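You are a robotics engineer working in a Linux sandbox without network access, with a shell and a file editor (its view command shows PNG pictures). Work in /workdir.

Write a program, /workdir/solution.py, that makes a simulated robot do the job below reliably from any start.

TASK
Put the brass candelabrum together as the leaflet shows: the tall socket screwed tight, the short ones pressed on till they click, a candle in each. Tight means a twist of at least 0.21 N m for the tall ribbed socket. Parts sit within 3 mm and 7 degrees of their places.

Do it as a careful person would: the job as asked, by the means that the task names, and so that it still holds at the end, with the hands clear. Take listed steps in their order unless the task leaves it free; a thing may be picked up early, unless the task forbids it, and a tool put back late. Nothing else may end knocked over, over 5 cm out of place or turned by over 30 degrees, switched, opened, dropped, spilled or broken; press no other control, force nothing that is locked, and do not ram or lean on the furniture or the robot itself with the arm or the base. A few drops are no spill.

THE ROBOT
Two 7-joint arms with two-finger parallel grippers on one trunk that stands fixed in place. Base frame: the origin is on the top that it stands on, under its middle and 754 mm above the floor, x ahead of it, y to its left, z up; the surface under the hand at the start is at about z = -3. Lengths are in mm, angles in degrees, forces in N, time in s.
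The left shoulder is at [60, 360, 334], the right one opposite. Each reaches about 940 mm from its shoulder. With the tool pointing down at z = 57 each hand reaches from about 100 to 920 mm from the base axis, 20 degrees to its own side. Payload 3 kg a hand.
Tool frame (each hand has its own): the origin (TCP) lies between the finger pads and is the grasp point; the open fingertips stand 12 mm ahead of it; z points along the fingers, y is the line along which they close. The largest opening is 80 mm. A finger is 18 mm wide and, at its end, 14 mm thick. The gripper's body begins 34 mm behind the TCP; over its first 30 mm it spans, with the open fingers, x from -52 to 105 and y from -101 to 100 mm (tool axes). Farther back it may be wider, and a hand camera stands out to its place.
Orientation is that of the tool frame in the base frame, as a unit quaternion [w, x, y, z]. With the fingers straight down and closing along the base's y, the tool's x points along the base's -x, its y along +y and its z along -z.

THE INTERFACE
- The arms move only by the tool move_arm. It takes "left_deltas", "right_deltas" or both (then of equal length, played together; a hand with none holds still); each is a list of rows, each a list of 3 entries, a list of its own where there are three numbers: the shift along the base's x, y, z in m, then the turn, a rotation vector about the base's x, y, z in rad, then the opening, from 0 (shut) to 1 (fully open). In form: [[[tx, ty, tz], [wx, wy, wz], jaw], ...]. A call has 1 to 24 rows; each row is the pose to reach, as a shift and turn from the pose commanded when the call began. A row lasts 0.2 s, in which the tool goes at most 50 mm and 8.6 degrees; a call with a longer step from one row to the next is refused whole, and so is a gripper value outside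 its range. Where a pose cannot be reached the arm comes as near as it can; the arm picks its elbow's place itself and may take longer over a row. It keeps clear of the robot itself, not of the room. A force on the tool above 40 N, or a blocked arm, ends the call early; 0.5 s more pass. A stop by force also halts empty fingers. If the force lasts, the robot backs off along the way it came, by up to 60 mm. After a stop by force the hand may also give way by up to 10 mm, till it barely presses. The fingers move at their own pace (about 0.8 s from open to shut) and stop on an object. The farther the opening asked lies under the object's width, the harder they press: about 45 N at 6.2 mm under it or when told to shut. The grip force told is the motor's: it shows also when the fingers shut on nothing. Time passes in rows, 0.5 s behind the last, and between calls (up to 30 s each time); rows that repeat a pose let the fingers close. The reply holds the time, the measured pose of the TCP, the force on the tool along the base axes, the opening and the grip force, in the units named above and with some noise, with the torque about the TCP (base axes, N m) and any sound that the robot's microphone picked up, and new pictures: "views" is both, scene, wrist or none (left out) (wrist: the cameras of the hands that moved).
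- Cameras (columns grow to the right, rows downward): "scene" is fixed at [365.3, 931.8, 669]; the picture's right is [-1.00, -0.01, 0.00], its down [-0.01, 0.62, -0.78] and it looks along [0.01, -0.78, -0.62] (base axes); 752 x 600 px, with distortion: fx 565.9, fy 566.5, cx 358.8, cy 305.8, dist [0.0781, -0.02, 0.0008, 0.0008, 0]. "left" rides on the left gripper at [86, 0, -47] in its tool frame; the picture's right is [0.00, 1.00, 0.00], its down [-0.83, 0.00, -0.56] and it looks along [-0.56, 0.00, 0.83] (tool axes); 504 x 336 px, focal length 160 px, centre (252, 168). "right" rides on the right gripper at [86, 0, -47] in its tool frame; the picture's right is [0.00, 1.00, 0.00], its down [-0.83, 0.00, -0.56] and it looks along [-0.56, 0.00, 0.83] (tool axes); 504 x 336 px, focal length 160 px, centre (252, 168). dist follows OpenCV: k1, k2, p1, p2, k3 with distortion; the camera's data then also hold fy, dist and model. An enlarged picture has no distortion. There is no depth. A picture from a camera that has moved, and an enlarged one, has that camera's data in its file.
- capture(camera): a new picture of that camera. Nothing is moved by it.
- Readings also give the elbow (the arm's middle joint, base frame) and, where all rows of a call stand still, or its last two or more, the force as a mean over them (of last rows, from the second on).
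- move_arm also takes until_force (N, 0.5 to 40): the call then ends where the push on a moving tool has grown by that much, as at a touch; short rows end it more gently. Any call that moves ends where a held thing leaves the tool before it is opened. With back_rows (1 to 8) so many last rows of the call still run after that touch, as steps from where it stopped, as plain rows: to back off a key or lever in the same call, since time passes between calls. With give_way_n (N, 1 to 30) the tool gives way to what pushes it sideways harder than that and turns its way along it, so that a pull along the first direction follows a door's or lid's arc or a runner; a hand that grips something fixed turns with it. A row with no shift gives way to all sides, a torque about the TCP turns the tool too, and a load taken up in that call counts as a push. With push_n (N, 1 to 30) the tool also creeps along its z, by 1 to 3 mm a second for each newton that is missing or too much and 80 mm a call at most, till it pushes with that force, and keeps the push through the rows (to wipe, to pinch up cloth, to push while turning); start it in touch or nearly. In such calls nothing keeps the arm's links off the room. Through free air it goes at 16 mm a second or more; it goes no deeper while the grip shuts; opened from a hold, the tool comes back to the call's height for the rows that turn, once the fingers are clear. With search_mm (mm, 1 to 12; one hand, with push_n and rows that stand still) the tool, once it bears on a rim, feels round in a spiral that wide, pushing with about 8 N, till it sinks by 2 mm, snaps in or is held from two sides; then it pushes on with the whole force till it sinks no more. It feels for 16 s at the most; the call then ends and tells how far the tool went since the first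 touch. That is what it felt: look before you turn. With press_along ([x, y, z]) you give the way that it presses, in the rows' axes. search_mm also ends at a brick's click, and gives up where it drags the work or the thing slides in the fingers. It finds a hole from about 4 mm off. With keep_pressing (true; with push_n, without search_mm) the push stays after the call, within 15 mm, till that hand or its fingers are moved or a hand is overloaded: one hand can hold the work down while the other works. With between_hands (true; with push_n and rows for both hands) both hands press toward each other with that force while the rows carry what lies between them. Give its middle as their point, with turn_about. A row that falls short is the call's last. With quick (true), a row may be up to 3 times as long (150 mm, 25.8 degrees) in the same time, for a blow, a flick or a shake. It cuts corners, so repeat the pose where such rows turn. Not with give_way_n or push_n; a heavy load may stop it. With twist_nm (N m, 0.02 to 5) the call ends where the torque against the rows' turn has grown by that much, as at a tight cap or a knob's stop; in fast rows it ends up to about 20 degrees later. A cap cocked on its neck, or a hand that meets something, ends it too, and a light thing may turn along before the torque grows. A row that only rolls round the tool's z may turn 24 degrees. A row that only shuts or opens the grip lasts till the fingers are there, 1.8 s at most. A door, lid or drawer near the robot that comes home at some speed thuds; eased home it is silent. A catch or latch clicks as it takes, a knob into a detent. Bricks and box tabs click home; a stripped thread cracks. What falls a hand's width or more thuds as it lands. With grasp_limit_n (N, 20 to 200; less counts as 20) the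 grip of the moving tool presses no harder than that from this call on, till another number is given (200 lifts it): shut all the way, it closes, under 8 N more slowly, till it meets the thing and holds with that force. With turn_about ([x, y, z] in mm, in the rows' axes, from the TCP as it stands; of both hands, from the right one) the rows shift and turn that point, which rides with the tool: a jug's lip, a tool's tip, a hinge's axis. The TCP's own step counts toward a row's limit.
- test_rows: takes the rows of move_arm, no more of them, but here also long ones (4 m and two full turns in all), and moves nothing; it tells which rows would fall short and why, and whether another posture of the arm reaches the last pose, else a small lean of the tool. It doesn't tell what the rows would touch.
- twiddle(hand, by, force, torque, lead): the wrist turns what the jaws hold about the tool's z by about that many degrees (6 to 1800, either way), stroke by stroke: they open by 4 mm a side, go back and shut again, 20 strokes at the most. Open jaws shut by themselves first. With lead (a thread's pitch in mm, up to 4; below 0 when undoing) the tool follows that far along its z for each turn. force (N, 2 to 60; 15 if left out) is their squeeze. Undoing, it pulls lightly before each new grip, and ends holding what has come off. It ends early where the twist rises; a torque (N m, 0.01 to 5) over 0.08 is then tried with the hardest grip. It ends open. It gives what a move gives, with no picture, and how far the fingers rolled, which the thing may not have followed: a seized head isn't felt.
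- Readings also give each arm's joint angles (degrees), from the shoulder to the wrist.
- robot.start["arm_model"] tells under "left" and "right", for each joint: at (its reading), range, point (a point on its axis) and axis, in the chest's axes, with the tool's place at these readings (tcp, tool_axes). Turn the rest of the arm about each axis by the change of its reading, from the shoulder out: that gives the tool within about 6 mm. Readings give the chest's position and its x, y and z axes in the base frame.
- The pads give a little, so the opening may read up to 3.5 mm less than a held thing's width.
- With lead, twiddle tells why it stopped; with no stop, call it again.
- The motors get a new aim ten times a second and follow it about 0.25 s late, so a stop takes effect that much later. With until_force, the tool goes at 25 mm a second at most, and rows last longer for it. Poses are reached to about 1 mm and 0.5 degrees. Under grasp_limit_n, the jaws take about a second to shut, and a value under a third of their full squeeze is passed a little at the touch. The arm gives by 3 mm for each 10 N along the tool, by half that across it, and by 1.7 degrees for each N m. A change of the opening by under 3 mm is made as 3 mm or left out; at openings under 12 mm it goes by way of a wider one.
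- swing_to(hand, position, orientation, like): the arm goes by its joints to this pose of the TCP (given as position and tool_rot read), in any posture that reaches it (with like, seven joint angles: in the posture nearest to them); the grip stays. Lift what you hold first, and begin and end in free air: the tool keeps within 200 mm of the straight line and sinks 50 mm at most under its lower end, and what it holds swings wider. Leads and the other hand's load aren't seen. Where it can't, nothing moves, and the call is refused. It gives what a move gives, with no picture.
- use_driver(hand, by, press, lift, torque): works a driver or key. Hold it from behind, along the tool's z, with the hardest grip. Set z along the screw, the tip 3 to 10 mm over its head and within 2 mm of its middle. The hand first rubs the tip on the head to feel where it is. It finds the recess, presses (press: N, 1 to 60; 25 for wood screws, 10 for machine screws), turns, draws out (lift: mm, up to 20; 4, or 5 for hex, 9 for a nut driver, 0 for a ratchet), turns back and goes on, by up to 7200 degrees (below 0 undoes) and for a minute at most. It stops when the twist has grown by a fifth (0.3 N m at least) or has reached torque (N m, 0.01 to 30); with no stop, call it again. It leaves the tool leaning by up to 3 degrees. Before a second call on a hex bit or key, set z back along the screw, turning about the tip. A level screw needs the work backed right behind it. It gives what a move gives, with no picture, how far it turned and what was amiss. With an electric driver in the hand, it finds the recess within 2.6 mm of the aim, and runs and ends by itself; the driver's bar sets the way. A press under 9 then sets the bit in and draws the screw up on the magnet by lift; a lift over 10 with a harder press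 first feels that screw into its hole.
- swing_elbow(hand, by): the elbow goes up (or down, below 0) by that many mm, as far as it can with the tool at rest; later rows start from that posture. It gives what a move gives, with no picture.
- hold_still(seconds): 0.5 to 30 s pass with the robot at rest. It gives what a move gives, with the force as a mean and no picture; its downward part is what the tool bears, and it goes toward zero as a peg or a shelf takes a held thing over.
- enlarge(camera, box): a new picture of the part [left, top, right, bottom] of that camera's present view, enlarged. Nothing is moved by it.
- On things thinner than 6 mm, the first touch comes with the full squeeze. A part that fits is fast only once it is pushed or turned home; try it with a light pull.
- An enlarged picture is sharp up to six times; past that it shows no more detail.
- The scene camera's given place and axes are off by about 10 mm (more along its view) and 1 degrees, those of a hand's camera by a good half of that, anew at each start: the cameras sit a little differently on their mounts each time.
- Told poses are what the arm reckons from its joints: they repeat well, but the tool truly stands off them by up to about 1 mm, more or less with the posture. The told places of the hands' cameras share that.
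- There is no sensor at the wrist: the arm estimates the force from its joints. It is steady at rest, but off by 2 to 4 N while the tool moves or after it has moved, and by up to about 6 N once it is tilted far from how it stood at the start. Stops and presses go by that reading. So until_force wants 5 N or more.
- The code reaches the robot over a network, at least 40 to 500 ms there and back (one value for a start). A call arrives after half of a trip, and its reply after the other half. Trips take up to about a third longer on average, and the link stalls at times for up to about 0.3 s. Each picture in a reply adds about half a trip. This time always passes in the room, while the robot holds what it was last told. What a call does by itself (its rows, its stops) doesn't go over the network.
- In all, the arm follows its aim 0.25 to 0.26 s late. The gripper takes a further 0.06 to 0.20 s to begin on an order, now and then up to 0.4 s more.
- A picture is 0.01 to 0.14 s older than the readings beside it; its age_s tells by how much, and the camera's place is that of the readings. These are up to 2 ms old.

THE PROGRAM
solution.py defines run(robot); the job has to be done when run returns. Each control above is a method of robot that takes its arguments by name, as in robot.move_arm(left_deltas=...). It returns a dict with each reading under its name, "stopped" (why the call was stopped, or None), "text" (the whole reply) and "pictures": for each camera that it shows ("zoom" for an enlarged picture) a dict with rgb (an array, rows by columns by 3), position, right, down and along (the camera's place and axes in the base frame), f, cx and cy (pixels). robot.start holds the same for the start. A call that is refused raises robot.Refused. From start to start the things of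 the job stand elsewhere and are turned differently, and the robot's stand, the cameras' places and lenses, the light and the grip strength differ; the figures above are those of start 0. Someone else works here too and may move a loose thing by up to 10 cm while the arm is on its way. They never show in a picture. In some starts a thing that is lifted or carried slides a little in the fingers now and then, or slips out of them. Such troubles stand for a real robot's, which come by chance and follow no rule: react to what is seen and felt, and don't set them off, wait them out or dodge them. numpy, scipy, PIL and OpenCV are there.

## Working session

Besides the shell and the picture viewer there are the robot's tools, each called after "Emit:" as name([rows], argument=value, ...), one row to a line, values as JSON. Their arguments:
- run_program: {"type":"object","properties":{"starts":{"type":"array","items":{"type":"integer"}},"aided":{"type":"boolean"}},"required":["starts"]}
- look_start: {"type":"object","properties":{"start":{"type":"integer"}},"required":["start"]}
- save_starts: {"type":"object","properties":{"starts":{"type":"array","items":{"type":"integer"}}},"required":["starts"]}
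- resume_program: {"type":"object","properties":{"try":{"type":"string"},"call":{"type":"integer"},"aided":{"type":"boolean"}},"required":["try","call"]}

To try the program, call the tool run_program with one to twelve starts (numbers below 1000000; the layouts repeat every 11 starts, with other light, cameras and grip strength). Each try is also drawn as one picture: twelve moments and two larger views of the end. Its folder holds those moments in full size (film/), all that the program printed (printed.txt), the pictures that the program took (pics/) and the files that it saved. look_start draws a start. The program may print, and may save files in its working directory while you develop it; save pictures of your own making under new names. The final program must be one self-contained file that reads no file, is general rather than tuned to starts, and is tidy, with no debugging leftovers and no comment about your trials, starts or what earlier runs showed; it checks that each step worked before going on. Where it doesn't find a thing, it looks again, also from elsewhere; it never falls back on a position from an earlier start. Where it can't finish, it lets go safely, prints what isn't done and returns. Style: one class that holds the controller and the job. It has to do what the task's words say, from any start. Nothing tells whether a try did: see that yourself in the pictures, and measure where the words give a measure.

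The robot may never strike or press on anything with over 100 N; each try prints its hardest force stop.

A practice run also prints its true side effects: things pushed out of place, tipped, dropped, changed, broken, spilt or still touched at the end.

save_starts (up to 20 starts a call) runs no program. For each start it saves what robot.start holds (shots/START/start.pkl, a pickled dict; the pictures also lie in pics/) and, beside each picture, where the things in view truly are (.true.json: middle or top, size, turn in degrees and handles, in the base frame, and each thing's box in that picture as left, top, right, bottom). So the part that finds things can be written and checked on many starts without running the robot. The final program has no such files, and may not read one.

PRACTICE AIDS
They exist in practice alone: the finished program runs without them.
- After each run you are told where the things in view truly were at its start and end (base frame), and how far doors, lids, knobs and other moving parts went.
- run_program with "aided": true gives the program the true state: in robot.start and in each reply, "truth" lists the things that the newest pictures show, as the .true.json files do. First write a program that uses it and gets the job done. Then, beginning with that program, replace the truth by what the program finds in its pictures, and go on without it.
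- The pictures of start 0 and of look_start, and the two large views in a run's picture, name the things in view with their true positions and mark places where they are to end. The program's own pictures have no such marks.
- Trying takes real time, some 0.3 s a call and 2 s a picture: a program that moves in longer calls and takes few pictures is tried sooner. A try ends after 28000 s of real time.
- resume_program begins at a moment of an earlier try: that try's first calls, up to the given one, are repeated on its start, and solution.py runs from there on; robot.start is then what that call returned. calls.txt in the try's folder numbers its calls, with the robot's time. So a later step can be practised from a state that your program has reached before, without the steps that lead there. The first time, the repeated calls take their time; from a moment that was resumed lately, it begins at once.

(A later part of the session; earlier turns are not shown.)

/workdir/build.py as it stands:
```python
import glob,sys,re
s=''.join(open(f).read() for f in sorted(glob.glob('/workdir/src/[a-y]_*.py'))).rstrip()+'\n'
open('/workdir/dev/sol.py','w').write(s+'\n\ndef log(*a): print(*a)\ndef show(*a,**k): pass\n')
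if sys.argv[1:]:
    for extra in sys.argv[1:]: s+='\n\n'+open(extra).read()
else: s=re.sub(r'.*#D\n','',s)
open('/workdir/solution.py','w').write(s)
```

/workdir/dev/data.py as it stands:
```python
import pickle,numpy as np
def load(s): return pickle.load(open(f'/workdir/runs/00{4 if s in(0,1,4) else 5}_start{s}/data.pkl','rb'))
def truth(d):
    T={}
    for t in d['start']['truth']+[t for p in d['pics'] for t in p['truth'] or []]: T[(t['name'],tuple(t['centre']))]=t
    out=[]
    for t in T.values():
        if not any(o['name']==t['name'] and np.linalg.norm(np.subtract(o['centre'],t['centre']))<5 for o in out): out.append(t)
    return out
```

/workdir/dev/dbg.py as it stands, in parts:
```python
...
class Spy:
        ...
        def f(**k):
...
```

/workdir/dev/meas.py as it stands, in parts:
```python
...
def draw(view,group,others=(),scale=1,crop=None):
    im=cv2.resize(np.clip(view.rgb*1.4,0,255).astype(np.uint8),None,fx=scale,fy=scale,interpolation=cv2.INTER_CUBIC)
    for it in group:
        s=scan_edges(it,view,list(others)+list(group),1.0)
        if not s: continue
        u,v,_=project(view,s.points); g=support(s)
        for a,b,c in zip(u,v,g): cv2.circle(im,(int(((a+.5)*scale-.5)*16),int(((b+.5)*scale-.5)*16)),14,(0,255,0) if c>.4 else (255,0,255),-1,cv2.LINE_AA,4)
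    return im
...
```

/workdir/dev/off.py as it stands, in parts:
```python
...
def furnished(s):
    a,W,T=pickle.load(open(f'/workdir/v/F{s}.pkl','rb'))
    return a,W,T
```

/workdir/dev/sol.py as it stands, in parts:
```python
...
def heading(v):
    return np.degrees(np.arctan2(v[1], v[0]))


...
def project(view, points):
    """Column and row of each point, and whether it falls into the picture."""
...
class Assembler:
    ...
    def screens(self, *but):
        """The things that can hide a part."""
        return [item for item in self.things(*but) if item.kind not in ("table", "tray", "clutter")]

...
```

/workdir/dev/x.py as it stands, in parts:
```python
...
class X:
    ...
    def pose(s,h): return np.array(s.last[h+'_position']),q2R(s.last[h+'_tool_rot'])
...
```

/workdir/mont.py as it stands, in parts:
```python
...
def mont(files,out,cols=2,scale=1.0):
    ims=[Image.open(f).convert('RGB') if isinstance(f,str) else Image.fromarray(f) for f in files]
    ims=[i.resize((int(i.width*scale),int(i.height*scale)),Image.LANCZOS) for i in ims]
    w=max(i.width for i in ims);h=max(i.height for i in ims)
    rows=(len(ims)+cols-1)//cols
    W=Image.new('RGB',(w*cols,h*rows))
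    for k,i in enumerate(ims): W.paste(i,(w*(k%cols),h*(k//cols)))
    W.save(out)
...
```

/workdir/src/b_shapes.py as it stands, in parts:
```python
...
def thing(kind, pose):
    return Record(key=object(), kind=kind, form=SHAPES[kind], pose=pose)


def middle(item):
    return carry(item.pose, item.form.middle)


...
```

```bash
cd /workdir && cat src/f_control.py src/g_seeing.py src/h_survey.py
```

```text
class Assembler:
    """The controller of both arms, what it knows of the table, and the job.

    A step that did not work raises RuntimeError; the job then looks again and tries anew.
    """

    def __init__(self, robot):
        self.robot = robot
        self.arms = []
        for name in ("left", "right"):
            model = Record(**{key: np.array(value, float) for key, value in robot.start["arm_model"][name].items()})
            model.chest = frame(robot.start["chest position"], np.transpose(robot.start["chest axes"]))
            side = np.sign(model.point[0, 1])
            self.arms.append(Record(name=name, model=model, side=side, mount=np.eye(4), jaw=80.0, held=None, grip=None,
                                    rest=pointing((430, 660 * side, 420), 40 * side, 0), resting=False, body=[]))
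        self.fixtures = [thing("post", np.eye(4))]
        self.fixtures += [thing("arm base", frame(arm.model.point[0] * (1, 1, 0))) for arm in self.arms]
        self.loose, self.built = [], []
        self.read(robot.start)

    # ------------------------------------------------------------------------------ moving

    def read(self, reply):
        for arm in self.arms:
            if f"{arm.name}_position" in reply:
                axes = Rotation.from_quat(np.roll(reply[f"{arm.name}_tool_rot"], -1)).as_matrix()
                arm.pose = frame(reply[f"{arm.name}_position"], axes)
                arm.joints = np.array(reply[f"{arm.name}_joint angles"])
                arm.force, arm.torque = (np.array(reply[f"{arm.name}_{key}"]) for key in ("force", "ft_torque"))
                arm.opening = reply[f"{arm.name}_opening"]
        return reply

    def rows(self, arm, poses):
        twists = twist_between(arm.pose, np.array(poses))
        for before, rotation in zip(twists[:, 3:], twists[1:, 3:]):
            if before @ rotation < -4:  # past half a turn: go on the same way round
                rotation -= 2 * np.pi * unit(rotation)
        return {f"{arm.name}_deltas": [[(t[:3] / 1000).tolist(), t[3:].tolist(), arm.jaw / 80] for t in twists]}

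    def play(self, arm, poses, **options):
        """Moves through the poses, one a row, and gives the last reply; only a stop that was asked for is allowed."""
        for first in range(0, len(poses), 24):
            reply = self.read(self.robot.move_arm(**self.rows(arm, poses[first:first + 24]), **options))
            stop = reply["stopped"]
            if any("out of reach" in key for key in reply):
                raise RuntimeError("the arm fell short of its goal")
            if stop and (not options or "left the tool" in stop or "limit" in stop):
                raise RuntimeError(stop)
            if stop:
                break
        return reply

    def glide(self, arm, goal, step=12.0, **options):
        """Moves straight to the goal, and tells whether the hand was stopped on the way."""
        return bool(self.play(arm, line(arm.pose, goal, step), **options)["stopped"])

    def set_jaw(self, arm, opening):
        arm.jaw = float(np.clip(opening, 0, 80))
        self.play(arm, [arm.pose] * 3)

    def things(self, *but):
        return [item for item in self.fixtures + self.built + self.loose if item not in but]

    @staticmethod
    def bulk(arm):
        """Balls round a hand as it is now, with what it holds."""
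        load = [load_balls(arm.held.kind, arm.grip)] if arm.held else []
        return np.vstack([hand_balls(max(arm.opening, arm.jaw))] + load)

    def gaps(self, arm, tools, balls, joints=None, ignore=()):
        """For each tool pose, how far (up to 25 mm) each ball and, with joints, the arm stays from everything."""
        centres, radii, own = placed(balls, tools), balls[:, 3], np.zeros((len(tools), 0))
        if joints is not None:
            upper, lower = link_balls(arm.model, joints)
            body = placed(BODY_BALLS, tools)[:, :, None]
            own = (np.linalg.norm(body - upper[:, None], axis=3).min(2) - BODY_BALLS[:, 3] - 65).min(1, initial=25)
            centres, radii = np.concatenate([centres, lower], 1), np.r_[radii, np.full(lower.shape[1], 65)]
        things = self.things(*ignore) + [part for other in self.arms if other is not arm for part in other.body]
        return np.c_[room(centres, things, radii + 25) - radii, own]

    def clearance(self, arm, tools, balls, joints=None, ignore=()):
        return self.gaps(arm, np.array(tools), balls, joints, ignore).min(1)

    def ease(self, arm, tools, balls, ignore=()):
        """A cost for standing in each pose: low with room and far from the joints' ends, infinite if impossible."""
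        cost = np.full(len(tools), np.inf)
        for some in np.array_split(np.arange(len(tools)), 1 + len(tools) // 500):
            some = some[self.clearance(arm, tools[some], balls, ignore=ignore) > 1]
            if len(some):
                joints, spare = postures(arm.model, tools[some])
                gaps = self.gaps(arm, tools[some], balls, joints, ignore)
                good = (spare > 2) & (gaps.min(1) > 1)
                cost[some[good]] = (15 / spare[good] + 3 * np.linalg.norm(1 / gaps[good] - 1 / 25, axis=1)
                                    + np.abs(joints - arm.joints)[good].max(1) / 300)
        return cost

    def arches(self, arm, goal, balls):
        """Ways to the goal that follow the joints' straight way, lifted to several heights."""
        end = postures(arm.model, goal[None])[0][0]
        share = np.linspace(0, 1, 8 + int(np.abs(end - arm.joints).max() / 3))
        course = kinematics(arm.model, arm.joints + np.outer(share, end - arm.joints))[2]
        errors = twist_between(course[[0, -1]], np.array([arm.pose, goal]))
        course = np.array([nudged(pose, (1 - s, s) @ errors) for pose, s in zip(course, share)])
        lowest = (placed(balls, course)[..., 2] - balls[:, 3]).min(1)
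        far = np.linalg.norm((goal - arm.pose)[:2, 3]) > 120
        floors = [z for z in (60, 130, 200, 270, 340) if z > lowest.min() and (z > 100 or not far)]
        if not far or lowest.min() > 130:
            yield course
        for floor, rise, fall in product(floors, (1e-6, 0.35), (1e-6, 0.35)):
            lifted = course.copy()
            ramp = np.clip(np.minimum((share + 1e-6) / rise, (1 + 1e-6 - share) / fall), 0, 1)
            lifted[:, 2, 3] += np.maximum(floor - lowest, 0) * ramp
            yield np.array([arm.pose] + line(arm.pose, lifted[0], 10) + list(lifted[1:]) + line(lifted[-1], goal, 10))

    def route(self, arm, goal, beyond=()):
        """The rows of a free way to the goal, slow where it is narrow, from where the poses beyond are in reach."""
        balls = self.bulk(arm)
        least = min(2, self.clearance(arm, [arm.pose, goal], balls).min() - 1)
        ways = []
        for way in self.arches(arm, goal, balls):
            gaps = ndimage.minimum_filter1d(self.clearance(arm, way, balls), 3)[1:]
            if gaps.min() > least:
                moves = np.linalg.norm(twist_between(way[:-1], way[1:]).reshape(-1, 2, 3), axis=2)
                rows = np.maximum(moves @ (1, 100) / np.clip(2 * gaps, 6, 40), np.degrees(moves[:, 1]) / 7.5) + 1e-6
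                ways.append((rows @ (1 + 20 / np.maximum(gaps, 1)), way, np.r_[0, np.cumsum(rows)]))
        for _, way, times in sorted(ways, key=lambda entry: entry[0]):
            marks = np.interp(np.linspace(0, times[-1], int(times[-1]) + 2)[1:-1], times, np.arange(len(way)))
            poses = [nudged(way[int(m)], m % 1 * twist_between(way[int(m)], way[int(m) + 1])) for m in marks] + [goal]
            if self.can_follow(arm, poses + list(beyond)):
                return poses
        return None

    def can_follow(self, arm, poses):
        """Whether the joints stay in their ranges and the arm stays clear on the way through the poses."""
        joints = [arm.joints[None]]
        for pose in poses:
            joints.append(follow(arm.model, joints[-1], pose, 3)[0])
        joints = np.vstack(joints)
        spare = leeway(arm.model, joints)
        gaps = self.clearance(arm, [arm.pose] + poses, BODY_BALLS, joints)
        if spare.min() < min(1.5, spare[0] - 0.2) or gaps.min() < min(0, gaps[0] - 1):
            return False
        reply = self.robot.test_rows(**self.rows(arm, poses[::-(len(poses) // 24 + 1)][::-1]))
        return not any("would fall short" in key for key in reply)

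    def travel(self, arm, goal, beyond=()):
        """Takes the hand to the goal, with the other arm out of the way; tells whether there was a way."""
        for other in self.arms:
            if other is not arm and goal is not arm.rest:
                self.rest(other)
        self.raise_elbow(arm)
        poses = self.route(arm, goal, beyond)
        if poses:
            arm.resting = False
            self.play(arm, poses)
        return bool(poses)

    def raise_elbow(self, arm):
        """Brings the elbow back up where it has strayed, if the hand has room."""
        elbows = kinematics(arm.model, np.vstack([arm.joints, postures(arm.model, arm.pose[None])[0]]))[0][:, 3]
        strayed = np.linalg.norm(elbows[0] - elbows[1]) > 70 and elbows[0, 2] < elbows[1, 2] - 3
        if strayed and self.clearance(arm, [arm.pose], hand_balls(arm.opening))[0] > 10:
            with suppress(self.robot.Refused):
                self.read(self.robot.swing_elbow(hand=arm.name, by=200))

    def rest(self, arm):
        """Takes an arm aside and notes the room that it takes up there."""
        if not arm.resting:
            between = pointing((450, 330 * arm.side, 380), 0, 0)
            if not (self.travel(arm, arm.rest) or self.travel(arm, between) and self.travel(arm, arm.rest)):
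                raise RuntimeError(f"the {arm.name} arm finds no way out")
            centres = np.vstack([*np.concatenate(link_balls(arm.model, arm.joints[None]), 1),
                                 carry(arm.pose, lattice((50, 50, 0), 50) - 50 * Z)])
            arm.body = [Record(form=shape(rods=[(centre, centre, 80) for centre in centres]), pose=np.eye(4))]
            arm.resting = True

    # ------------------------------------------------------------------------------ seeing

    def view(self, arm, picture):
        told = frame(picture["position"], np.transpose([picture[key] for key in ("right", "down", "along")]))
        fingers = [arm.pose @ np.diag((1, side, 1, 1)) @ frame(arm.opening / 2 * Y) for side in (-1, 1)]
        return Record(rgb=cv2.GaussianBlur(picture["rgb"], (0, 0), 0.8), f=picture["f"], cx=picture["cx"],
                      cy=picture["cy"], arm=arm, tool=arm.pose, told=told, pose=told @ arm.mount, fields={},
                      blinds=[thing("finger", pose) for pose in fingers])

    def look(self, arm, point, span):
        """An enlarged view that shows span mm round a point, from top to bottom."""
        x, y, z = carry(inverse(arm.pose @ CAMERA @ arm.mount), point)
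        half = np.clip(round(FOCUS * span / 4 / max(z, 20)), 14, 84) * np.array((3, 2))
        centre = np.clip(np.round(PICTURE / 2 + FOCUS * np.array((x, y)) / max(z, 20)), half, PICTURE - half)
        reply = self.robot.enlarge(camera=arm.name, box=np.r_[centre - half, centre + half].astype(int).tolist())
        return self.view(arm, reply["pictures"]["zoom"])

    def panorama(self, arm):
        """A sharp view of all that the camera shows above the fingers, joined from six enlarged ones."""
        tiles = [[self.robot.enlarge(camera=arm.name, box=(np.tile(PICTURE // 3, 2) * (i, j, i + 1, j + 1)).tolist())
                  ["pictures"]["zoom"] for i in range(3)] for j in range(2)]
        whole = np.vstack([np.hstack([tile["rgb"] for tile in row]) for row in tiles])
        return self.view(arm, dict(tiles[0][0], rgb=whole))

    def overlook(self, arm, stations):
        """Panoramas from high over the table; stations are given for the left side."""
        poses = (pointing((x, y * arm.side, z), yaw * arm.side, tilt) for x, y, z, yaw, tilt in stations)
        return [self.panorama(arm) for pose in poses if self.travel(arm, pose)]

    def find_furniture(self, wide, near):
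        """Finds the cameras' true mounts, the trays, the foot, the rack and the leaflet."""
        for view in near:
            view.marks, view.blinds = [thing("finger edges", finger.pose) for finger in view.blinds], []
            offsets = lattice((24, 24, 24), 2)
            best = offsets[match(view.marks, [view], (), offsets, 1.5).argmax()]
            view.arm.mount = inverse(view.told) @ shifted(view.told, -best)
            log("coarse mount", view.arm.mount[:3, 3])  #D
        for view in wide + near:
            view.pose = view.told @ view.arm.mount

        def best(kind, places, yaws, reach, grain):
            guesses = [thing(kind, place @ turn(Z, yaw)) for place in places for yaw in yaws]
            return best_matches(guesses, wide, (), lattice(reach, grain), grain)[0]

        trays = [best("tray", [frame((310, y, -4))], range(-45, 45, 4), (150, 200, 0), 8) for y in (350, -200)]
        self.foot = best("foot", [frame((300, 70, -4))], [0], (200, 250, 0), 5)
        align(wide, near, trays + [self.foot], (14, 9, 5))
        log("coarse", [(t.score, t.pose[:3, 3], heading(t.pose[:3, 0])) for t in trays + [self.foot]])  #D
        align(wide, near, trays + [self.foot], (3, 2))
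        level = self.foot.pose[2, 3]
        sides = [tray.pose @ turn(Z, yaw) @ frame((0, 100, 11)) for tray in trays for yaw in (0, 90, 180, 270)]
        rack = best("full rack", sides, (-3, 0, 3), (40, 40, 0), 3)
        leaflet = best("leaflet", [frame((520, 0, level))], range(-45, 46, 3), (150, 200, 0), 8)
        for item in (rack, leaflet):
            fit([item], wide, (), (10, 5, 2), (8, 8, 1), (0, 0, 3))
        for tray, side in zip(trays, (1, -1)):
            tray.pose[2, 3] += 0.8  # its rounded edges show lower than its top
            self.fixtures.append(thing("clutter", tray.pose @ frame(side * (SHAPES["tray"].radius + 510) * Y)))
        self.trays, self.built = trays, [self.foot]
        self.fixtures += trays + [thing("table", frame(level * Z)), thing("rack", rack.pose),
                                  thing("leaflet room", leaflet.pose)]
        candles = [thing("candle", rack.pose @ frame(x * X)) for x in RACK_HOLES]
        self.loose = [candle for candle in candles if fit([candle], wide, candles + self.screens()) > 0.45]
        show("furniture", wide[1::3], trays + [self.foot, rack, leaflet])  #D

    def survey(self):
        """Looks over the table with both hands and finds everything on it."""
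        unknown = [thing("clutter", frame((600, y, 0))) for y in (-600, 0, 600)]
        self.fixtures += unknown
        wide, near = [], []
        for arm in self.arms:
            arm.jaw = 40.0
            self.glide(arm, shifted(arm.pose, (400 - arm.pose[2, 3]) * Z), 40)
        for arm in self.arms[::-1]:
            wide += self.overlook(arm, STATIONS)
            near.append(self.look(arm, arm.pose[:3, 3], 100))
        self.rest(self.arms[0])
        self.find_furniture(wide, near)
        self.fixtures = [item for item in self.fixtures if item not in unknown]
        self.search(wide, *WORK_AREA)
```

```bash
cd /workdir && cat src/i_search.py src/j_hands.py src/k_job.py
```

```text
    def screens(self, *but):
        """The things that can hide a part."""
        return [item for item in self.things(*but) if item.kind not in ("table", "tray", "clutter")]

    def ground(self, places):
        """The height of the table or tray under each place."""
        gaps = np.array([np.abs(carry(inverse(tray.pose), places))[..., :2].max(-1) for tray in self.trays])
        heights = np.array([tray.pose[2, 3] for tray in self.trays])
        return heights[gaps.argmin(0)] + SHAPES["tray"].height * (gaps.min(0) < SHAPES["tray"].radius)

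    def missing(self):
        known = [item.kind for item in self.loose + self.built + [arm.held for arm in self.arms if arm.held]]
        return [kind for kind, part in PARTS.items() if known.count(kind) < part.count]

    def refit(self, item, views):
        """Corrects the pose of a loose part by the views, and gives the share of its edges that they bear out."""
        others = self.screens(item)
        score = fit([item], views, others, (4, 2, 1), (3, 3, 1.5), (5, 5, 8))
        place = np.r_[middle(item)[:2], self.ground(middle(item))]
        for tilt in PARTS[item.kind].rests:
            flat = resting(item.kind, place, tilt, heading(item.pose[:3, 0]))
            if angle_between(flat[:3, 2], item.pose[:3, 2]) < 5 and abs(flat[2, 3] - item.pose[2, 3]) < 3:
                item.pose = flat
                return fit([item], views, others, (1.5, 1), (2, 2, 0.5), (0.1, 0.1, 3))
        return score

    def identify(self, place, views, kinds):
        """The part of one of these kinds that the views show near a place, if there is one."""
        views = [view for view in views if project(view, place)[2]
                 and not hidden(place[None] + 10 * Z, view.pose[:3, 3], self.screens() + view.blinds)[0]]
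        views = sorted(views, key=lambda view: np.linalg.norm(view.pose[:3, 3] - place))[:4]
        if len(views) < 2:
            return None
        heights = set(np.round(self.ground(place + lattice((20, 20, 0), 20))))
        found = []
        for kind in kinds:
            grain = 3.5 if kind == "arm" else 1.8
            guesses = [thing(kind, resting(kind, np.r_[place[:2], z], tilt, yaw))
                       for tilt in PARTS[kind].rests for z in heights
                       for yaw in (range(0, 180, 6) if kind == "arm" else range(0, 360, 15 if tilt % 180 else 360))]
            found += best_matches(guesses, views[:3], (), lattice((20, 20, 0), grain + 0.2), grain)[:3]
        for item in found:
            item.score = (item.score + 3 * self.refit(item, views)) / 4 if item.score > 0.25 else 0
        best = max(found, key=lambda item: item.score)
        log("identify", place, best.kind, "%.2f" % best.score, middle(best), best.pose[:3, 2])  #D
        return best if best.score > 0.5 and room(middle(best), self.screens()) > 5 else None

    def search(self, views, centre, reach):
        """Adds the missing parts that the views show within reach of a place."""
        grid = centre + lattice(reach, 3).reshape(2 * (reach[0] // 3) + 1, -1, 3)
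        grid[..., 2] = self.ground(grid) + 8
        for white in {kind == "candle" for kind in self.missing()}:
            for _, place in blobs(views, grid, self.screens(), white):
                kinds = [kind for kind in self.missing() if (kind == "candle") == white]
                if kinds and room(place, self.screens()) > 8:
                    item = self.identify(place, views, kinds)
                    self.loose += [item] if item else []

    def look_around(self, place, count=3):
        """Panoramas of a place from several sides, by the arm that is nearer."""
        arm = min(self.arms, key=lambda arm: bool(arm.held) + abs(arm.model.point[0, 1] - place[1]) / 2000)
        tools = [pointing((0, 0, 0), yaw, tilt) for yaw in range(0, 360, 30) for tilt in (-15, 5, 30, 55)]
        aims = [CAMERA @ turn(X, angle) @ frame(far * Z) for angle in (0, 20) for far in (220, 300, 400)]
        tools = np.array([shifted(tool, place - (tool @ aim)[:3, 3]) for tool in tools for aim in aims])
        sights = (tools @ CAMERA)[:, :3, 3] - place
        ring = place + lattice((30, 30, 0), 30) + 10 * Z
        cost = self.ease(arm, tools, self.bulk(arm) + (0, 0, 0, 20)) + np.linalg.norm(sights, axis=1) / 100
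        cost += [8 * hidden(ring, place + sight, self.screens()).mean() for sight in sights]
        cost[tools[:, 2, 3] < 150] = np.inf
        views = []
        while len(views) < count and np.isfinite(cost.min()):
            best = cost.argmin()
            if self.travel(arm, tools[best]):
                views.append(self.panorama(arm))
                cost += np.maximum(45 - angle_between(sights, sights[best]), 0) / 6
            cost[best] = np.inf
        return views

    def review(self, views, centre, reach):
        """Forgets the loose parts that are not where the views should show them, and searches for what is missing."""
        for item in list(self.loose):
            point = middle(item)
            good = [view for view in views if project(view, point)[2]
                    and not hidden(point[None], view.pose[:3, 3], self.screens(item) + view.blinds)[0]]
            if len(good) > 1 and (np.abs(point - centre) < reach)[:2].all() and self.refit(item, good) < 0.45:
                log("gone", item.kind, point)  #D
                self.loose.remove(item)
        self.search(views, centre, reach)
        show("review", views[:2], self.loose, self.screens())  #D

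    # ---------------------------------------------------------------------------- handling

    def stances(self, arm, item, poses, ways, lift):
        """Tool poses that hold a part in each pose, by each grip and from each side, and what they cost.

        The hand must be free to draw back from there, and to rise by lift.
        """
        holds = inverse(np.array([way.pose for way in ways]))
        tools = np.array(poses)[:, None, None] @ spins(item.kind) @ holds[:, None]
        levers = (tools[..., :3, 3] - np.array([carry(pose, item.form.middle) for pose in poses])[:, None, None])
        tilts = angle_between(tools[..., :3, 2], -Z)
        cost = (tilts / 35) ** 2 + np.array([[way.cost + way.lean / 40] for way in ways])
        cost[(tilts > 66) | (np.linalg.norm(levers[..., :2], axis=-1) > 25)] = np.inf
        widths = np.array([[way.width] for way in ways])
        for (back, up, weight), width in product(((0, 0, 1), (25, 0, 0), (55, 0, 0.3), (0, lift, 0.3)), set(widths.flat)):
            alive = np.isfinite(cost) & (widths == width)
            moved = frame(up * Z) @ tools[alive] @ frame(-back * Z)
            cost[alive] += (weight + 0.01) * self.ease(arm, moved, hand_balls(width + PLAY), [item])
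        return tools, cost

    def plans(self, item, targets, lean, penalties=0.0):
        """The ways to take a part so that it can be set into one of the target poses, the best first."""
        found = []
        for arm in self.arms:
            ways = [way for way in grips(item.kind) if way.lean <= lean]
            tools, taking = (part[0] for part in self.stances(arm, item, [item.pose], ways, 20))
            usable = np.flatnonzero(np.isfinite(taking).any(1))
            if len(usable) and len(targets):
                setting = self.stances(arm, item, targets, [ways[w] for w in usable], 50)[1].min(2).T + penalties
                for w, costs in zip(usable, setting):
                    found += [Record(cost=taking[w, s] + costs.min(), arm=arm, item=item, tool=tools[w, s],
                                     width=ways[w].width, target=targets[costs.argmin()])
                              for s in np.argsort(taking[w])[:3]]
        return sorted((plan for plan in found if np.isfinite(plan.cost)), key=lambda plan: plan.cost)

    def detours(self, item):
        """Plans that set a part down on a free spot of a tray: upright if that can be done, else lying."""
        spots = np.vstack([carry(tray.pose, lattice((105, 105, 0), 35) + tray.form.height * Z) for tray in self.trays])
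        space = room(spots + 15 * Z, self.screens(item), 80)
        cost = np.linalg.norm(spots - middle(item), axis=1) / 300 + 150 / np.maximum(space, 1)
        cost += np.min([self.ease(arm, np.array([pointing(spot + 60 * Z, 0, 0) for spot in spots]), BODY_BALLS[-1:])
                        for arm in self.arms], 0)
        cost[(space < 42) | (np.linalg.norm(spots - self.foot.pose[:3, 3], axis=1) < 160)] = np.inf
        spots = [spots[i] for i in np.argsort(cost)[:10] if np.isfinite(cost[i])]
        for tilt, yaws, lean in ((0, [0], 0), (90, range(0, 360, 60), 60)):
            targets = [resting(item.kind, spot, tilt, yaw) for spot in spots for yaw in yaws]
            ways = [way for way in grips(item.kind) if way.lean == lean]
            if targets and ways and any(abs(rest - tilt) < 5 for rest in PARTS[item.kind].rests):
                again = np.min([self.stances(arm, item, targets, ways, 20)[1].min((1, 2)) for arm in self.arms], 0)
                yield from self.plans(item, targets, 180, again)[:8]

    def approach(self, arm, hover, beyond, point, span):
        """Comes to the hover pose by way of a higher one beside it; gives a view from each, or None without a way."""
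        away = unit(hover[:3, 3] - beyond[:3, 3])
        firsts = np.array([shifted(hover, back * away) @ frame(aside * Y)
                           for back, aside in ((45, 50), (45, -50), (25, 30), (25, -30), (25, 0))])
        balls = self.bulk(arm)
        least = min(4, self.clearance(arm, [hover], balls)[0] - 0.5)
        cost = self.ease(arm, firsts, balls) + (0, 0, 1, 1, 3)
        for best in np.argsort(cost)[:np.isfinite(cost).sum()]:
            down = line(firsts[best], hover, 12)
            if self.clearance(arm, down, balls).min() > least and self.travel(arm, firsts[best], down + [beyond]):
                first = self.look(arm, point, span)
                self.glide(arm, hover)
                return [first, self.look(arm, point, span)]
        return None

    def take(self, plans):
        """Picks up a part by the first of the plans to which there is a way, and gives that plan."""
        for plan in plans:
            arm, item = plan.arm, plan.item
            log("plan", item.kind, arm.name, "%.1f" % plan.cost, plan.tool[:3, 3], "z", plan.tool[:3, 2], "x", plan.tool[:3, 0], "to", plan.target[:3, 3], plan.target[:3, 2])  #D
            hold = inverse(item.pose) @ plan.tool
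            load = load_balls(item.kind, inverse(hold))
            back = frame((np.min(load[:, 2] - load[:, 3]) - 20) * Z)
            arm.jaw = plan.width + PLAY
            views = self.approach(arm, plan.tool @ back, plan.tool, middle(item), 2 * item.form.half.max() + 40)
            if not views:
                continue
            before = middle(item)
            score = self.refit(item, views)
            log("refit %.2f" % score, middle(item) - before, item.pose[:3, 2])  #D
            show("take " + item.kind, views, [item], self.screens())  #D
            if score < 0.45:
                self.loose.remove(item)
                raise RuntimeError(f"the {item.kind} is not where it was")
            tool = item.pose @ hold
            self.glide(arm, tool @ back, 5)
            if self.glide(arm, tool, 4, until_force=8):
                if np.linalg.norm((arm.pose - tool)[:3, 3]) > 3:
                    raise RuntimeError(f"the fingers met something on their way to the {item.kind}")
                self.glide(arm, shifted(arm.pose, Z))
            self.set_jaw(arm, 0)
            if not -4.5 < arm.opening - plan.width < 2.5:
                raise RuntimeError(f"the fingers did not close on the {item.kind}")
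            self.loose.remove(item)
            arm.held, arm.grip = item, inverse(arm.pose) @ item.pose
            self.withdraw(arm)
            return plan
        return None

    def withdraw(self, arm):
        """Lifts a held part till it is free, or draws the empty hand back till it is."""
        way = Z if arm.held else -arm.pose[:3, 2]
        poses = [shifted(arm.pose, far * way) for far in range(20, 170, 10)]
        balls = load_balls(arm.held.kind, arm.grip) if arm.held else np.vstack([hand_balls(0), self.bulk(arm)])
        balls = balls[balls[:, 2] > -10] if not arm.held else balls
        self.glide(arm, poses[np.argmax(self.clearance(arm, poses, balls) > 8)], 8)

    def measure_grip(self, arm):
        """Finds how the held part sits between the fingers now."""
        item = thing(arm.held.kind, arm.grip)
        view = self.look(arm, carry(arm.pose, middle(item)), 2 * item.form.half.max() + 35)
        for each in [view] + view.blinds:
            each.pose = inverse(arm.pose) @ each.pose
        item.pose[1, 3] -= middle(item)[1]
        guesses = [thing(item.kind, turn(Y, angle) @ item.pose) for angle in range(-24, 25, 4)]
        guesses = [item] + best_matches(guesses, [view], (), lattice((10, 0, 14), 1), 1)[:2]
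        for guess in guesses:
            guess.score = fit([guess], [view], (), (3, 1.5, 1), (2, 0.3, 2), (0.5, 4, 4 if item.kind == "arm" else 0.5))
        item.score += 0.04
        best = max(guesses, key=lambda guess: guess.score)
        log("grip", np.array([g.score for g in guesses]), twist_between(arm.grip, best.pose) * np.repeat((1, 57.3), 3))  #D
        show("grip " + item.kind, [view], [best])  #D
        if best.score < 0.35:
            raise RuntimeError(f"the {item.kind} is not seen in the hand")
        arm.grip = best.pose

    def bring(self, arm, targets, height, point):
        """Carries the held part to height mm over one of the targets; gives the target as turned, and views of point."""
        way = Record(pose=arm.grip, width=arm.opening + 1, lean=0, cost=0)
        tools, cost = self.stances(arm, arm.held, targets, [way], 50)
        tools, cost = tools.reshape(-1, 4, 4), (cost + np.arange(len(targets))[:, None, None]).ravel()
        for best in np.argsort(cost)[:min(np.isfinite(cost).sum(), 8)]:
            hover = shifted(tools[best], (targets[0][2, 3] + height - (tools[best] @ arm.grip)[2, 3]) * Z)
            log("bring %.1f" % cost[best], tools[best][:3, 3], tools[best][:3, 2], tools[best][:3, 0])  #D
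            views = self.approach(arm, hover, tools[best], point, 80)
            if views:
                return tools[best] @ arm.grip, views
        raise RuntimeError(f"there is no way to bring the {arm.held.kind} to its place")

    def let_go(self, arm):
        """Opens the fingers and draws them back; the part is loose again, where the hand left it."""
        item, arm.held = arm.held, None
        item.pose = arm.pose @ arm.grip
        self.loose.append(item)
        self.set_jaw(arm, arm.opening + PLAY + 1)
        self.withdraw(arm)
        return item

    def set_down(self, arm, target):
        """Stands or lays the held part on a tray."""
        target, _ = self.bring(arm, [target], 15, target[:3, 3])
        self.measure_grip(arm)
        tool = target @ inverse(arm.grip)
        self.glide(arm, shifted(tool, 5 * Z), 5)
        self.glide(arm, shifted(tool, -3 * Z), 1, until_force=5)
        self.let_go(arm).pose = target

    # --------------------------------------------------------------------------------- job

    def fetch(self, kind, targets):
        """Gets a part into a hand so that it can be set into one of the targets, and gives that arm."""
        for _ in range(6):
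            items = [item for item in self.loose if item.kind == kind]
            if not items:
                raise RuntimeError(f"no {kind} is in sight")
            plans = [plan for item in items for plan in self.plans(item, targets, PARTS[kind].lean)[:6]]
            plan = self.take(sorted(plans, key=lambda plan: plan.cost))
            if plan:
                return plan.arm
            plan = self.take(plan for item in items for plan in self.detours(item))
            if not plan:
                raise RuntimeError(f"no {kind} can be grasped")
            self.set_down(plan.arm, plan.target)
        raise RuntimeError(f"the {kind} does not stay upright")

    def aim(self, arm, seat, targets):
        """Brings the held part just over its seat, by what the camera shows of both; gives the pose to lower it to."""
        tip = carry(seat.base.pose @ seat.offset, seat.depth * Z)
        target, views = self.bring(arm, targets, seat.depth + 12, tip - 10 * Z)
        self.measure_grip(arm)
        for view in views:
            view.blinds.append(thing(arm.held.kind, view.tool @ arm.grip))
        base = thing(seat.base.kind, seat.base.pose)
        score = fit([base], views, self.screens(seat.base), (5, 2, 1), (3, 3, 1), within=(tip - 10 * Z, 32))
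        shift = (base.pose - seat.base.pose)[:3, 3]
        log("aim %.2f" % score, shift)  #D
        show("aim " + arm.held.kind, views, [base], self.screens(seat.base), (tip - 10 * Z, 32))  #D
        if score < 0.4:
            raise RuntimeError(f"the place for the {arm.held.kind} is not where it was")
        return shifted(target, shift)

    def add(self, kind, seat):
        pose = seat.base.pose @ seat.offset
        targets = [shifted(pose, short * Z) for short in range(0, 60, 5) if short < max(seat.depth - 35, 1)]
        arm = self.fetch(kind, targets)
        target = self.aim(arm, seat, targets)
        tool = target @ inverse(arm.grip)
        entry = (pose[2, 3] + seat.depth - target[2, 3]) * Z
        self.glide(arm, shifted(tool, entry + 7 * Z), 3)
        self.glide(arm, shifted(tool, entry + 3 * Z), 2)
        log("off", twist_between(tool, arm.pose) * np.repeat((1, 57.3), 3))  #D
        self.glide(arm, shifted(tool, -Z), 2, until_force=7)
        log("end", twist_between(tool, arm.pose) * np.repeat((1, 57.3), 3))  #D
        if "socket" in kind or arm.pose[2, 3] - tool[2, 3] > 2:
            raise RuntimeError("stop here")
        item = self.let_go(arm)
        self.loose.remove(item)
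        item.pose = pose
        self.built.append(item)
        return item

    def find_square(self):
        """Finds how the foot's square stem is turned, from close by."""
        arm, point = self.arms[0], carry(self.foot.pose, 148 * Z)
        views = []
        for yaw in (-30, 15, 60):
            tool = pointing((0, 0, 0), yaw, 0)
            if self.travel(arm, shifted(tool, point - carry(tool, np.array((25, 0, 70))))):
                views.append(self.look(arm, point, 50))
        guesses = [thing("foot", frame(self.foot.pose[:3, 3]) @ turn(Z, yaw)) for yaw in range(-45, 45, 10)]
        for guess in guesses:
            guess.score = fit([guess], views, (), (3, 1, 0.6), (2, 2, 1), (0, 0, 6), (point, 30))
        log("square", [(round(heading(g.pose[:3, 0]), 1), round(g.score, 2)) for g in guesses])  #D
        self.foot.pose = max(guesses, key=lambda guess: guess.score).pose
        show("square", views, [self.foot], (), (point, 30))  #D

    def run(self):
        self.survey()
        self.find_square()
        for kind, height, yaw in (("column", 30, 0), ("arm", 100, 0), ("arm", 116, 90), ("ball", 132, 0), ("pan", 162, 0), ("tall socket", 165, 0)):
            self.add(kind, Record(base=self.foot, offset=frame(height * Z) @ turn(Z, yaw), depth=175 - height))


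def run(robot):
    robot = Spy(robot)  #D
    Assembler(robot).run()
```

```bash
cd /workdir; cat dev/dbg.py dev/off.py dev/t6.py dev/t7.py dev/t_survey.py mont.py; cat dev/meas.py
```

```text
import pickle, time, os, sys, traceback
np.set_printoptions(precision=2, suppress=True, linewidth=250, legacy="1.25")
_L = open('log.txt', 'w'); _N = [0, 0.0, 0]
def log(*a): print('[%d t%.0f c%.0f]' % (_N[0], _N[1], time.process_time()), *a, file=_L, flush=True)
def bare(v): return Record(**{k: x for k, x in vars(v).items() if k not in ('arm', 'fields', 'blinds')}, hand=v.arm.name, blinds=[(b.kind, b.pose) for b in v.blinds])
def show(tag, views, group, others=(), within=None):
    os.makedirs('dbg', exist_ok=True); ims = []
    for view in views:
        im = np.clip(view.rgb * 1.3, 0, 255).astype(np.uint8)
        for it in group:
            s = scan_edges(it, view, list(others) + list(group), 1.0, within)
            if not s: continue
            u, v, _ = project(view, s.points)
            for a, b, c in zip(u, v, support(s)): cv2.circle(im, (int(a * 16), int(b * 16)), 14, (0, 255, 0) if c > .4 else (255, 0, 255), -1, cv2.LINE_AA, 4)
        ims.append(im)
    if not ims: return
    h = max(i.shape[0] for i in ims); _N[2] += 1
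    name = 'dbg/%04d_%03d_%s' % (_N[0], _N[2], tag.replace(' ', '_'))
    cv2.imwrite(name + '.jpg', np.hstack([np.pad(i, ((0, h - len(i)), (0, 0), (0, 0))) for i in ims])[..., ::-1])
    if h < 400: pickle.dump(dict(views=[Record(**dict(vars(bare(v)), rgb=cv2.imencode('.jpg', v.rgb, [1, 97])[1])) for v in views], group=[(t.kind, t.pose) for t in group], others=[(t.kind, t.pose) for t in others], within=within), open(name + '.pkl', 'wb'))
class Spy:
    def __init__(s, r): s.r = r; s.start = r.start; s.Refused = r.Refused; s.truth = r.start.get('truth')
    def __getattr__(s, name):
        def f(**k):
            try: r = getattr(s.r, name)(**k)
            except s.Refused as e: log('REFUSED', name, e); raise
            finally: _N[0] += 1
            _N[1] = r.get('time_s', _N[1])
            e = {a: b for a, b in r.items() if not a.startswith(('left_', 'right_', 'chest')) and a not in ('text', 'truth', 'pictures', 'time_s') and 'times;' not in a and 'allow' not in a and b is not None}
            h = k.get('hand') or ('left' if 'left_deltas' in k else 'right')
            if h + '_position' in r:
                rows = k.get(h + '_deltas', [])
                log('  .', name[:7], h[0], len(rows), {a: b for a, b in k.items() if 'deltas' not in a and a != 'hand'} or '', r[h + '_position'], 'F', r[h + '_force'], 'T', r[h + '_ft_torque'], 'o', r[h + '_opening'], r[h + '_grasp_force'], np.round(r[h + '_joint angles']).astype(int), e or '')
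            elif name == 'test_rows' and any('short' in a for a in e): log('  . test', str(e)[:200])
            return r
        return f
log({k: v for k, v in os.environ.items() if 'THREADS' in k})
import os; os.environ["OPENBLAS_NUM_THREADS"]="1"
import sys,time; sys.path.insert(0,'/workdir/dev'); sys.path.insert(0,'/workdir')
from meas import *
import data
class Fake:
    def __init__(s,start): s.start=start
def setup(s,pre='011'):
    d=pickle.load(open(f'/workdir/runs/{pre}_start{s}/survey.pkl','rb')); a=Assembler(Fake(d['start']))
    for v in d['wide']+d['near']:
        v.arm=a.arms[v.hand=='right']; v.fields={}; v.blinds=[thing(*b) for b in v.blinds]; v.pose=v.told
    return a,d['wide'],d['near'],data.truth(data.load(s%11))
def furnished(s):
    a,W,T=pickle.load(open(f'/workdir/v/F{s}.pkl','rb'))
    return a,W,T
from off import *
sol.log=lambda*a:0
for s in map(int,sys.argv[1:]):
    a,W,N,T=setup(s); t=time.time(); a.find_furniture(W,N); a.search(W,*WORK_AREA)
    err=[min(np.linalg.norm(middle(i)-x['centre']) for i in a.loose) for x in T if 'foot' not in x['name']]
    print(s,'%.0fs'%(time.time()-t),'missing',a.missing(),'maxerr %.1f'%max(err),'scores',np.sort([i.score for i in a.loose if i.kind!='candle'])[:4],[(i.kind[:5],round(angle_between(i.pose[:3,2],Z))) for i in a.loose if round(angle_between(i.pose[:3,2],Z))!=(90 if 'sock' in i.kind else 0)])
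    for v in W: v.fields={}
    pickle.dump((a,W,T),open(f'/workdir/v/F{s}.pkl','wb'))
from off import *
ims=[]
def crop(a,W,p,n=3):
    p=np.array(p,float); vs=sorted([v for v in W if project(v,p)[2]],key=lambda v:np.linalg.norm(v.pose[:3,3]-p))[:n]
    for v in vs:
        u,w,_=project(v,p); im=np.pad(draw(v,[i for i in a.loose if np.linalg.norm(middle(i)-p)<90],a.screens(),2),((150,150),(150,150),(0,0))); ims.append(im[int(2*w):int(2*w)+300,int(2*u):int(2*u)+300])
for s in (0,1,9,10):
    a,W,T=furnished(s)
    for x in T:
        if 'foot' not in x['name'] and min(np.linalg.norm(middle(i)-x['centre']) for i in a.loose)>5:
            p=np.array(x['centre']); g=p+lattice((60,60,0),3).reshape(41,41,3); g[...,2]=a.ground(g)+8
            print(s,x['name'],x['centre'],x['tilt'],[(round(b[0],2),b[1][:2].tolist(),round(float(room(b[1],a.screens())))) for b in blobs(W,g,a.screens(),False)],[(int(project(v,p)[2]),int(hidden(p[None],v.pose[:3,3],a.screens()+v.blinds)[0])) for v in W])
            if 'arm' not in x['name']: crop(a,W,p)
    for i in a.loose:
        if i.kind!='candle' and i.score<.555: print(s,i.kind,middle(i),i.score); crop(a,W,middle(i))
mont.mont(ims,'/workdir/v/a.png',6)
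def run(robot):
    a = Assembler(Spy(robot)); out = dict(wide=[], near=[], start={k: v for k, v in robot.start.items() if k != 'pictures'})
    for arm in a.arms:
        arm.jaw = 40
        a.glide(arm, shifted(arm.pose, (400 - arm.pose[2, 3]) * Z), 40)
    a.fixtures += [thing('clutter', frame((600, y, 0))) for y in (-600, 0, 600)]
    for arm in a.arms:
        out['wide'] += [bare(v) for v in a.overlook(arm, STATIONS)]
        out['near'] += [bare(a.look(arm, arm.pose[:3, 3] - 5 * arm.pose[:3, 2], 100))]
    pickle.dump(out, open('survey.pkl', 'wb'))
import sys
from PIL import Image
def mont(files,out,cols=2,scale=1.0):
    ims=[Image.open(f).convert('RGB') if isinstance(f,str) else Image.fromarray(f) for f in files]
    ims=[i.resize((int(i.width*scale),int(i.height*scale)),Image.LANCZOS) for i in ims]
    w=max(i.width for i in ims);h=max(i.height for i in ims)
    rows=(len(ims)+cols-1)//cols
    W=Image.new('RGB',(w*cols,h*rows))
    for k,i in enumerate(ims): W.paste(i,(w*(k%cols),h*(k//cols)))
    W.save(out)
if __name__=='__main__':
    mont(sys.argv[4:],sys.argv[1],int(sys.argv[2]),float(sys.argv[3]))
import sys; sys.path.insert(0,'/workdir/dev'); sys.path.insert(0,'/workdir')
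import pickle, mont
from sol import *
import sol
np.set_printoptions(precision=2,suppress=True,linewidth=200)
CAL={'left':np.array([-1.68,-0.63,0.31,2.93,0.75,-0.32]),'right':np.array([-1.65,-0.6,1.0,0.6,-1.0,2.2])}
def mk(p,cal=None):
    x=(cal or CAL)[p['hand']]; A=np.array([p['right'],p['down'],p['along']]).T
    return Record(rgb=cv2.GaussianBlur(p['rgb'],(0,0),.8),f=p['f'],cx=p['cx'],cy=p['cy'],pose=frame(p['position']+A@x[:3],A@Rotation.from_rotvec(x[3:6]/300).as_matrix()),blinds=[],raw=p)
def draw(view,group,others=(),scale=1,crop=None):
    im=cv2.resize(np.clip(view.rgb*1.4,0,255).astype(np.uint8),None,fx=scale,fy=scale,interpolation=cv2.INTER_CUBIC)
    for it in group:
        s=scan_edges(it,view,list(others)+list(group),1.0)
        if not s: continue
        u,v,_=project(view,s.points); g=support(s)
        for a,b,c in zip(u,v,g): cv2.circle(im,(int(((a+.5)*scale-.5)*16),int(((b+.5)*scale-.5)*16)),14,(0,255,0) if c>.4 else (255,0,255),-1,cv2.LINE_AA,4)
    return im
def run(n): return pickle.load(open(f'/workdir/runs/{n}/data.pkl','rb'))
def refine(item,views,others=(),tilt=(2,2,0),within=None,rounds=4):
    """optimise the profile vertices together with the pose"""
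    for k in range(rounds):
        sc=fit([item],views,others,reach=(2.5,1.2),tilt=tilt,within=within)
        f=item.form; scan=joined([s for s in(scan_edges(item,v,others,2.0,within) for v in views) if s])
        L=carry(inverse(item.pose),scan.points); N=scan.normals@item.pose[:3,:3]
        profs=list(dict.fromkeys(p for _,p in f.lathes)); keys=[(j,a,v) for j,p in enumerate(profs) for a in(0,1) for v in sorted({c[a] for c in p}) if v!=0]
        Jp=np.zeros((len(L),len(keys)))
        for o,p in f.lathes:
            j=profs.index(p); q=L-o; r=np.hypot(q[:,0],q[:,1]); rz=np.c_[r,q[:,2]]; n=np.c_[(N[:,:2]*q[:,:2]).sum(1)/np.maximum(r,1e-6),N[:,2]]; done=np.zeros(len(L),bool)
            for a,b in zip(np.array(p,float),np.array(p[1:],float)):
                t=np.clip((rz-a)@(b-a)/((b-a)@(b-a)),0,1); on=(np.linalg.norm(rz-a-t[:,None]*(b-a),axis=1)<1e-3)&~done; done|=on
                for c,w in((a,1-t),(b,t)):
                    for ax in(0,1):
                        if c[ax]!=0: Jp[on,keys.index((j,ax,c[ax]))]+=(w*n[:,ax])[on]
        J=np.c_[slopes(scan,item.pose[:3,3]),Jp]; spread=np.r_[3,3,3,np.radians(tilt)+1e-6,np.full(len(keys),1.0)]
        ch=settle(scan,J,spread,np.zeros(len(spread)),np.zeros(len(spread)),[.8,.6,.5,.4,.3,.2,.1,0,0] if k<2 else [.2,.1,0,0])
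        item.pose=nudged(item.pose,ch[:6]); D=dict(zip(keys,ch[6:]))
        new=[[tuple(round(float(c[a]+D.get((profs.index(p),a,c[a]),0)),2) for a in(0,1)) for c in p] for o,p in f.lathes]
        item.form=shape(*new,at=[o[0] for o,_ in f.lathes],boxes=f.boxes,rods=f.rods,lines=f.lines)
    print(item.kind,'%.2f'%sc,item.pose[:3,3],item.pose[:3,2],'yaw %.1f'%heading(item.pose[:3,0]),list(dict.fromkeys(tuple(n) for n in new)))
def lying(kind,c,yaw): return thing(kind,frame(c)@turn(Z,yaw)@turn(Y,90)@frame(-SHAPES[kind].middle))
if __name__=='__main__':
    d=run('006_start8'); V=[mk(p) for p in d['pics']]; tag=lambda *t:[v for v in V if v.raw['tag'] in t]
    ims=[]
    t=lying('tall socket',(253,-68,25),89); refine(t,tag('tall')); ims+=[draw(v,[t]) for v in tag('tall')[:2]]
    t=lying('short socket',(310,-72,24),32); refine(t,tag('short'),tilt=(3,3,3)); ims+=[draw(v,[t]) for v in tag('short')[1:3]]
    t=thing('candle',frame((371,-52,8.8))); rack=thing('rack',frame((360,-156,8.8))@turn(Z,-96)); refine(t,tag('candle'),[rack]); ims+=[draw(v,[t,rack]) for v in tag('candle')[1:2]]
    t=thing('foot',frame((263,109,-1.2))@turn(Z,-109)); refine(t,tag('foot','stem'),tilt=(0,0,3)); ims+=[draw(v,[t]) for v in tag('foot','stem')[2:4]]
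    c=thing('column',frame((262,530,8.8))); refine(c,tag('column')); ims+=[draw(v,[c]) for v in tag('column')[1:2]]
    t=thing('ball',frame((202,529,8.8))); refine(t,tag('ball'),[c]); ims+=[draw(v,[t],[c]) for v in tag('ball')[:2]]
    t=thing('pan',frame((295,449,8.8))); refine(t,tag('pan'),[c]); ims+=[draw(v,[t]) for v in tag('pan')[1:2]]
    t=thing('arm',frame((360,417,8.8))@turn(Z,-96)); refine(t,tag('arm','peg'),tilt=(1,1,2)); ims+=[draw(v,[t]) for v in tag('arm')[1:2]]
    mont.mont(ims,'/workdir/v/a.png',3)
```

View /workdir/start0/pics/000_scene.png

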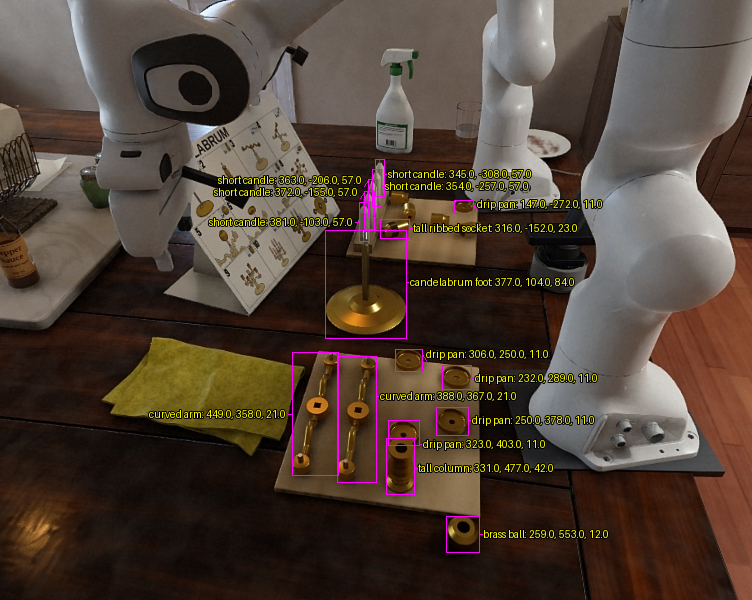

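```bash
cd /workdir && cat > dev/t8.py <<'E'
from off import *
ims=[]
for s in range(11):
    a,W,T=furnished(s)
    L=[f for f in a.fixtures if f.kind=='leaflet room'][0]; it=thing('leaflet',L.pose)
    print(s,L.pose[:3,3],round(heading(L.pose[:3,0])),[int(project(v,middle(it))[2]) for v in W])
    if s in (1,4):
        for v in W: ims.append(draw(v,[it]+a.loose,a.screens(L)))
mont.mont(ims,'/workdir/v/a.png',2,0.6)
E
python3 build.py dev/dbg.py && python3 dev/t8.py
```

```text
0 [523.27 -70.54  -3.99] -22 [0, 0, 1, 1, 0, 0]
1 [497.38 -35.78  -5.96] -16 [0, 0, 1, 1, 0, 1]
2 [488.74 -24.03  -5.68] -5 [1, 0, 1, 1, 0, 1]
3 [508.2  -20.47  -2.99] -12 [0, 0, 1, 1, 0, 1]
4 [519.98 -82.39  -7.99] 1 [0, 0, 1, 1, 0, 0]
5 [ 470.29 -142.48    3.03] -10 [0, 0, 1, 1, 0, 0]
6 [515.37  12.68  -7.58] 4 [1, 0, 1, 0, 0, 1]
7 [507.    10.28  -7.98] 0 [1, 0, 1, 0, 0, 1]
8 [529.07  24.12  -2.35] -3 [1, 0, 1, 0, 0, 1]
9 [495.01   7.36   3.39] 1 [1, 0, 1, 1, 0, 1]
10 [425.06 -60.49   1.87] -18 [1, 0, 1, 1, 0, 1]
```

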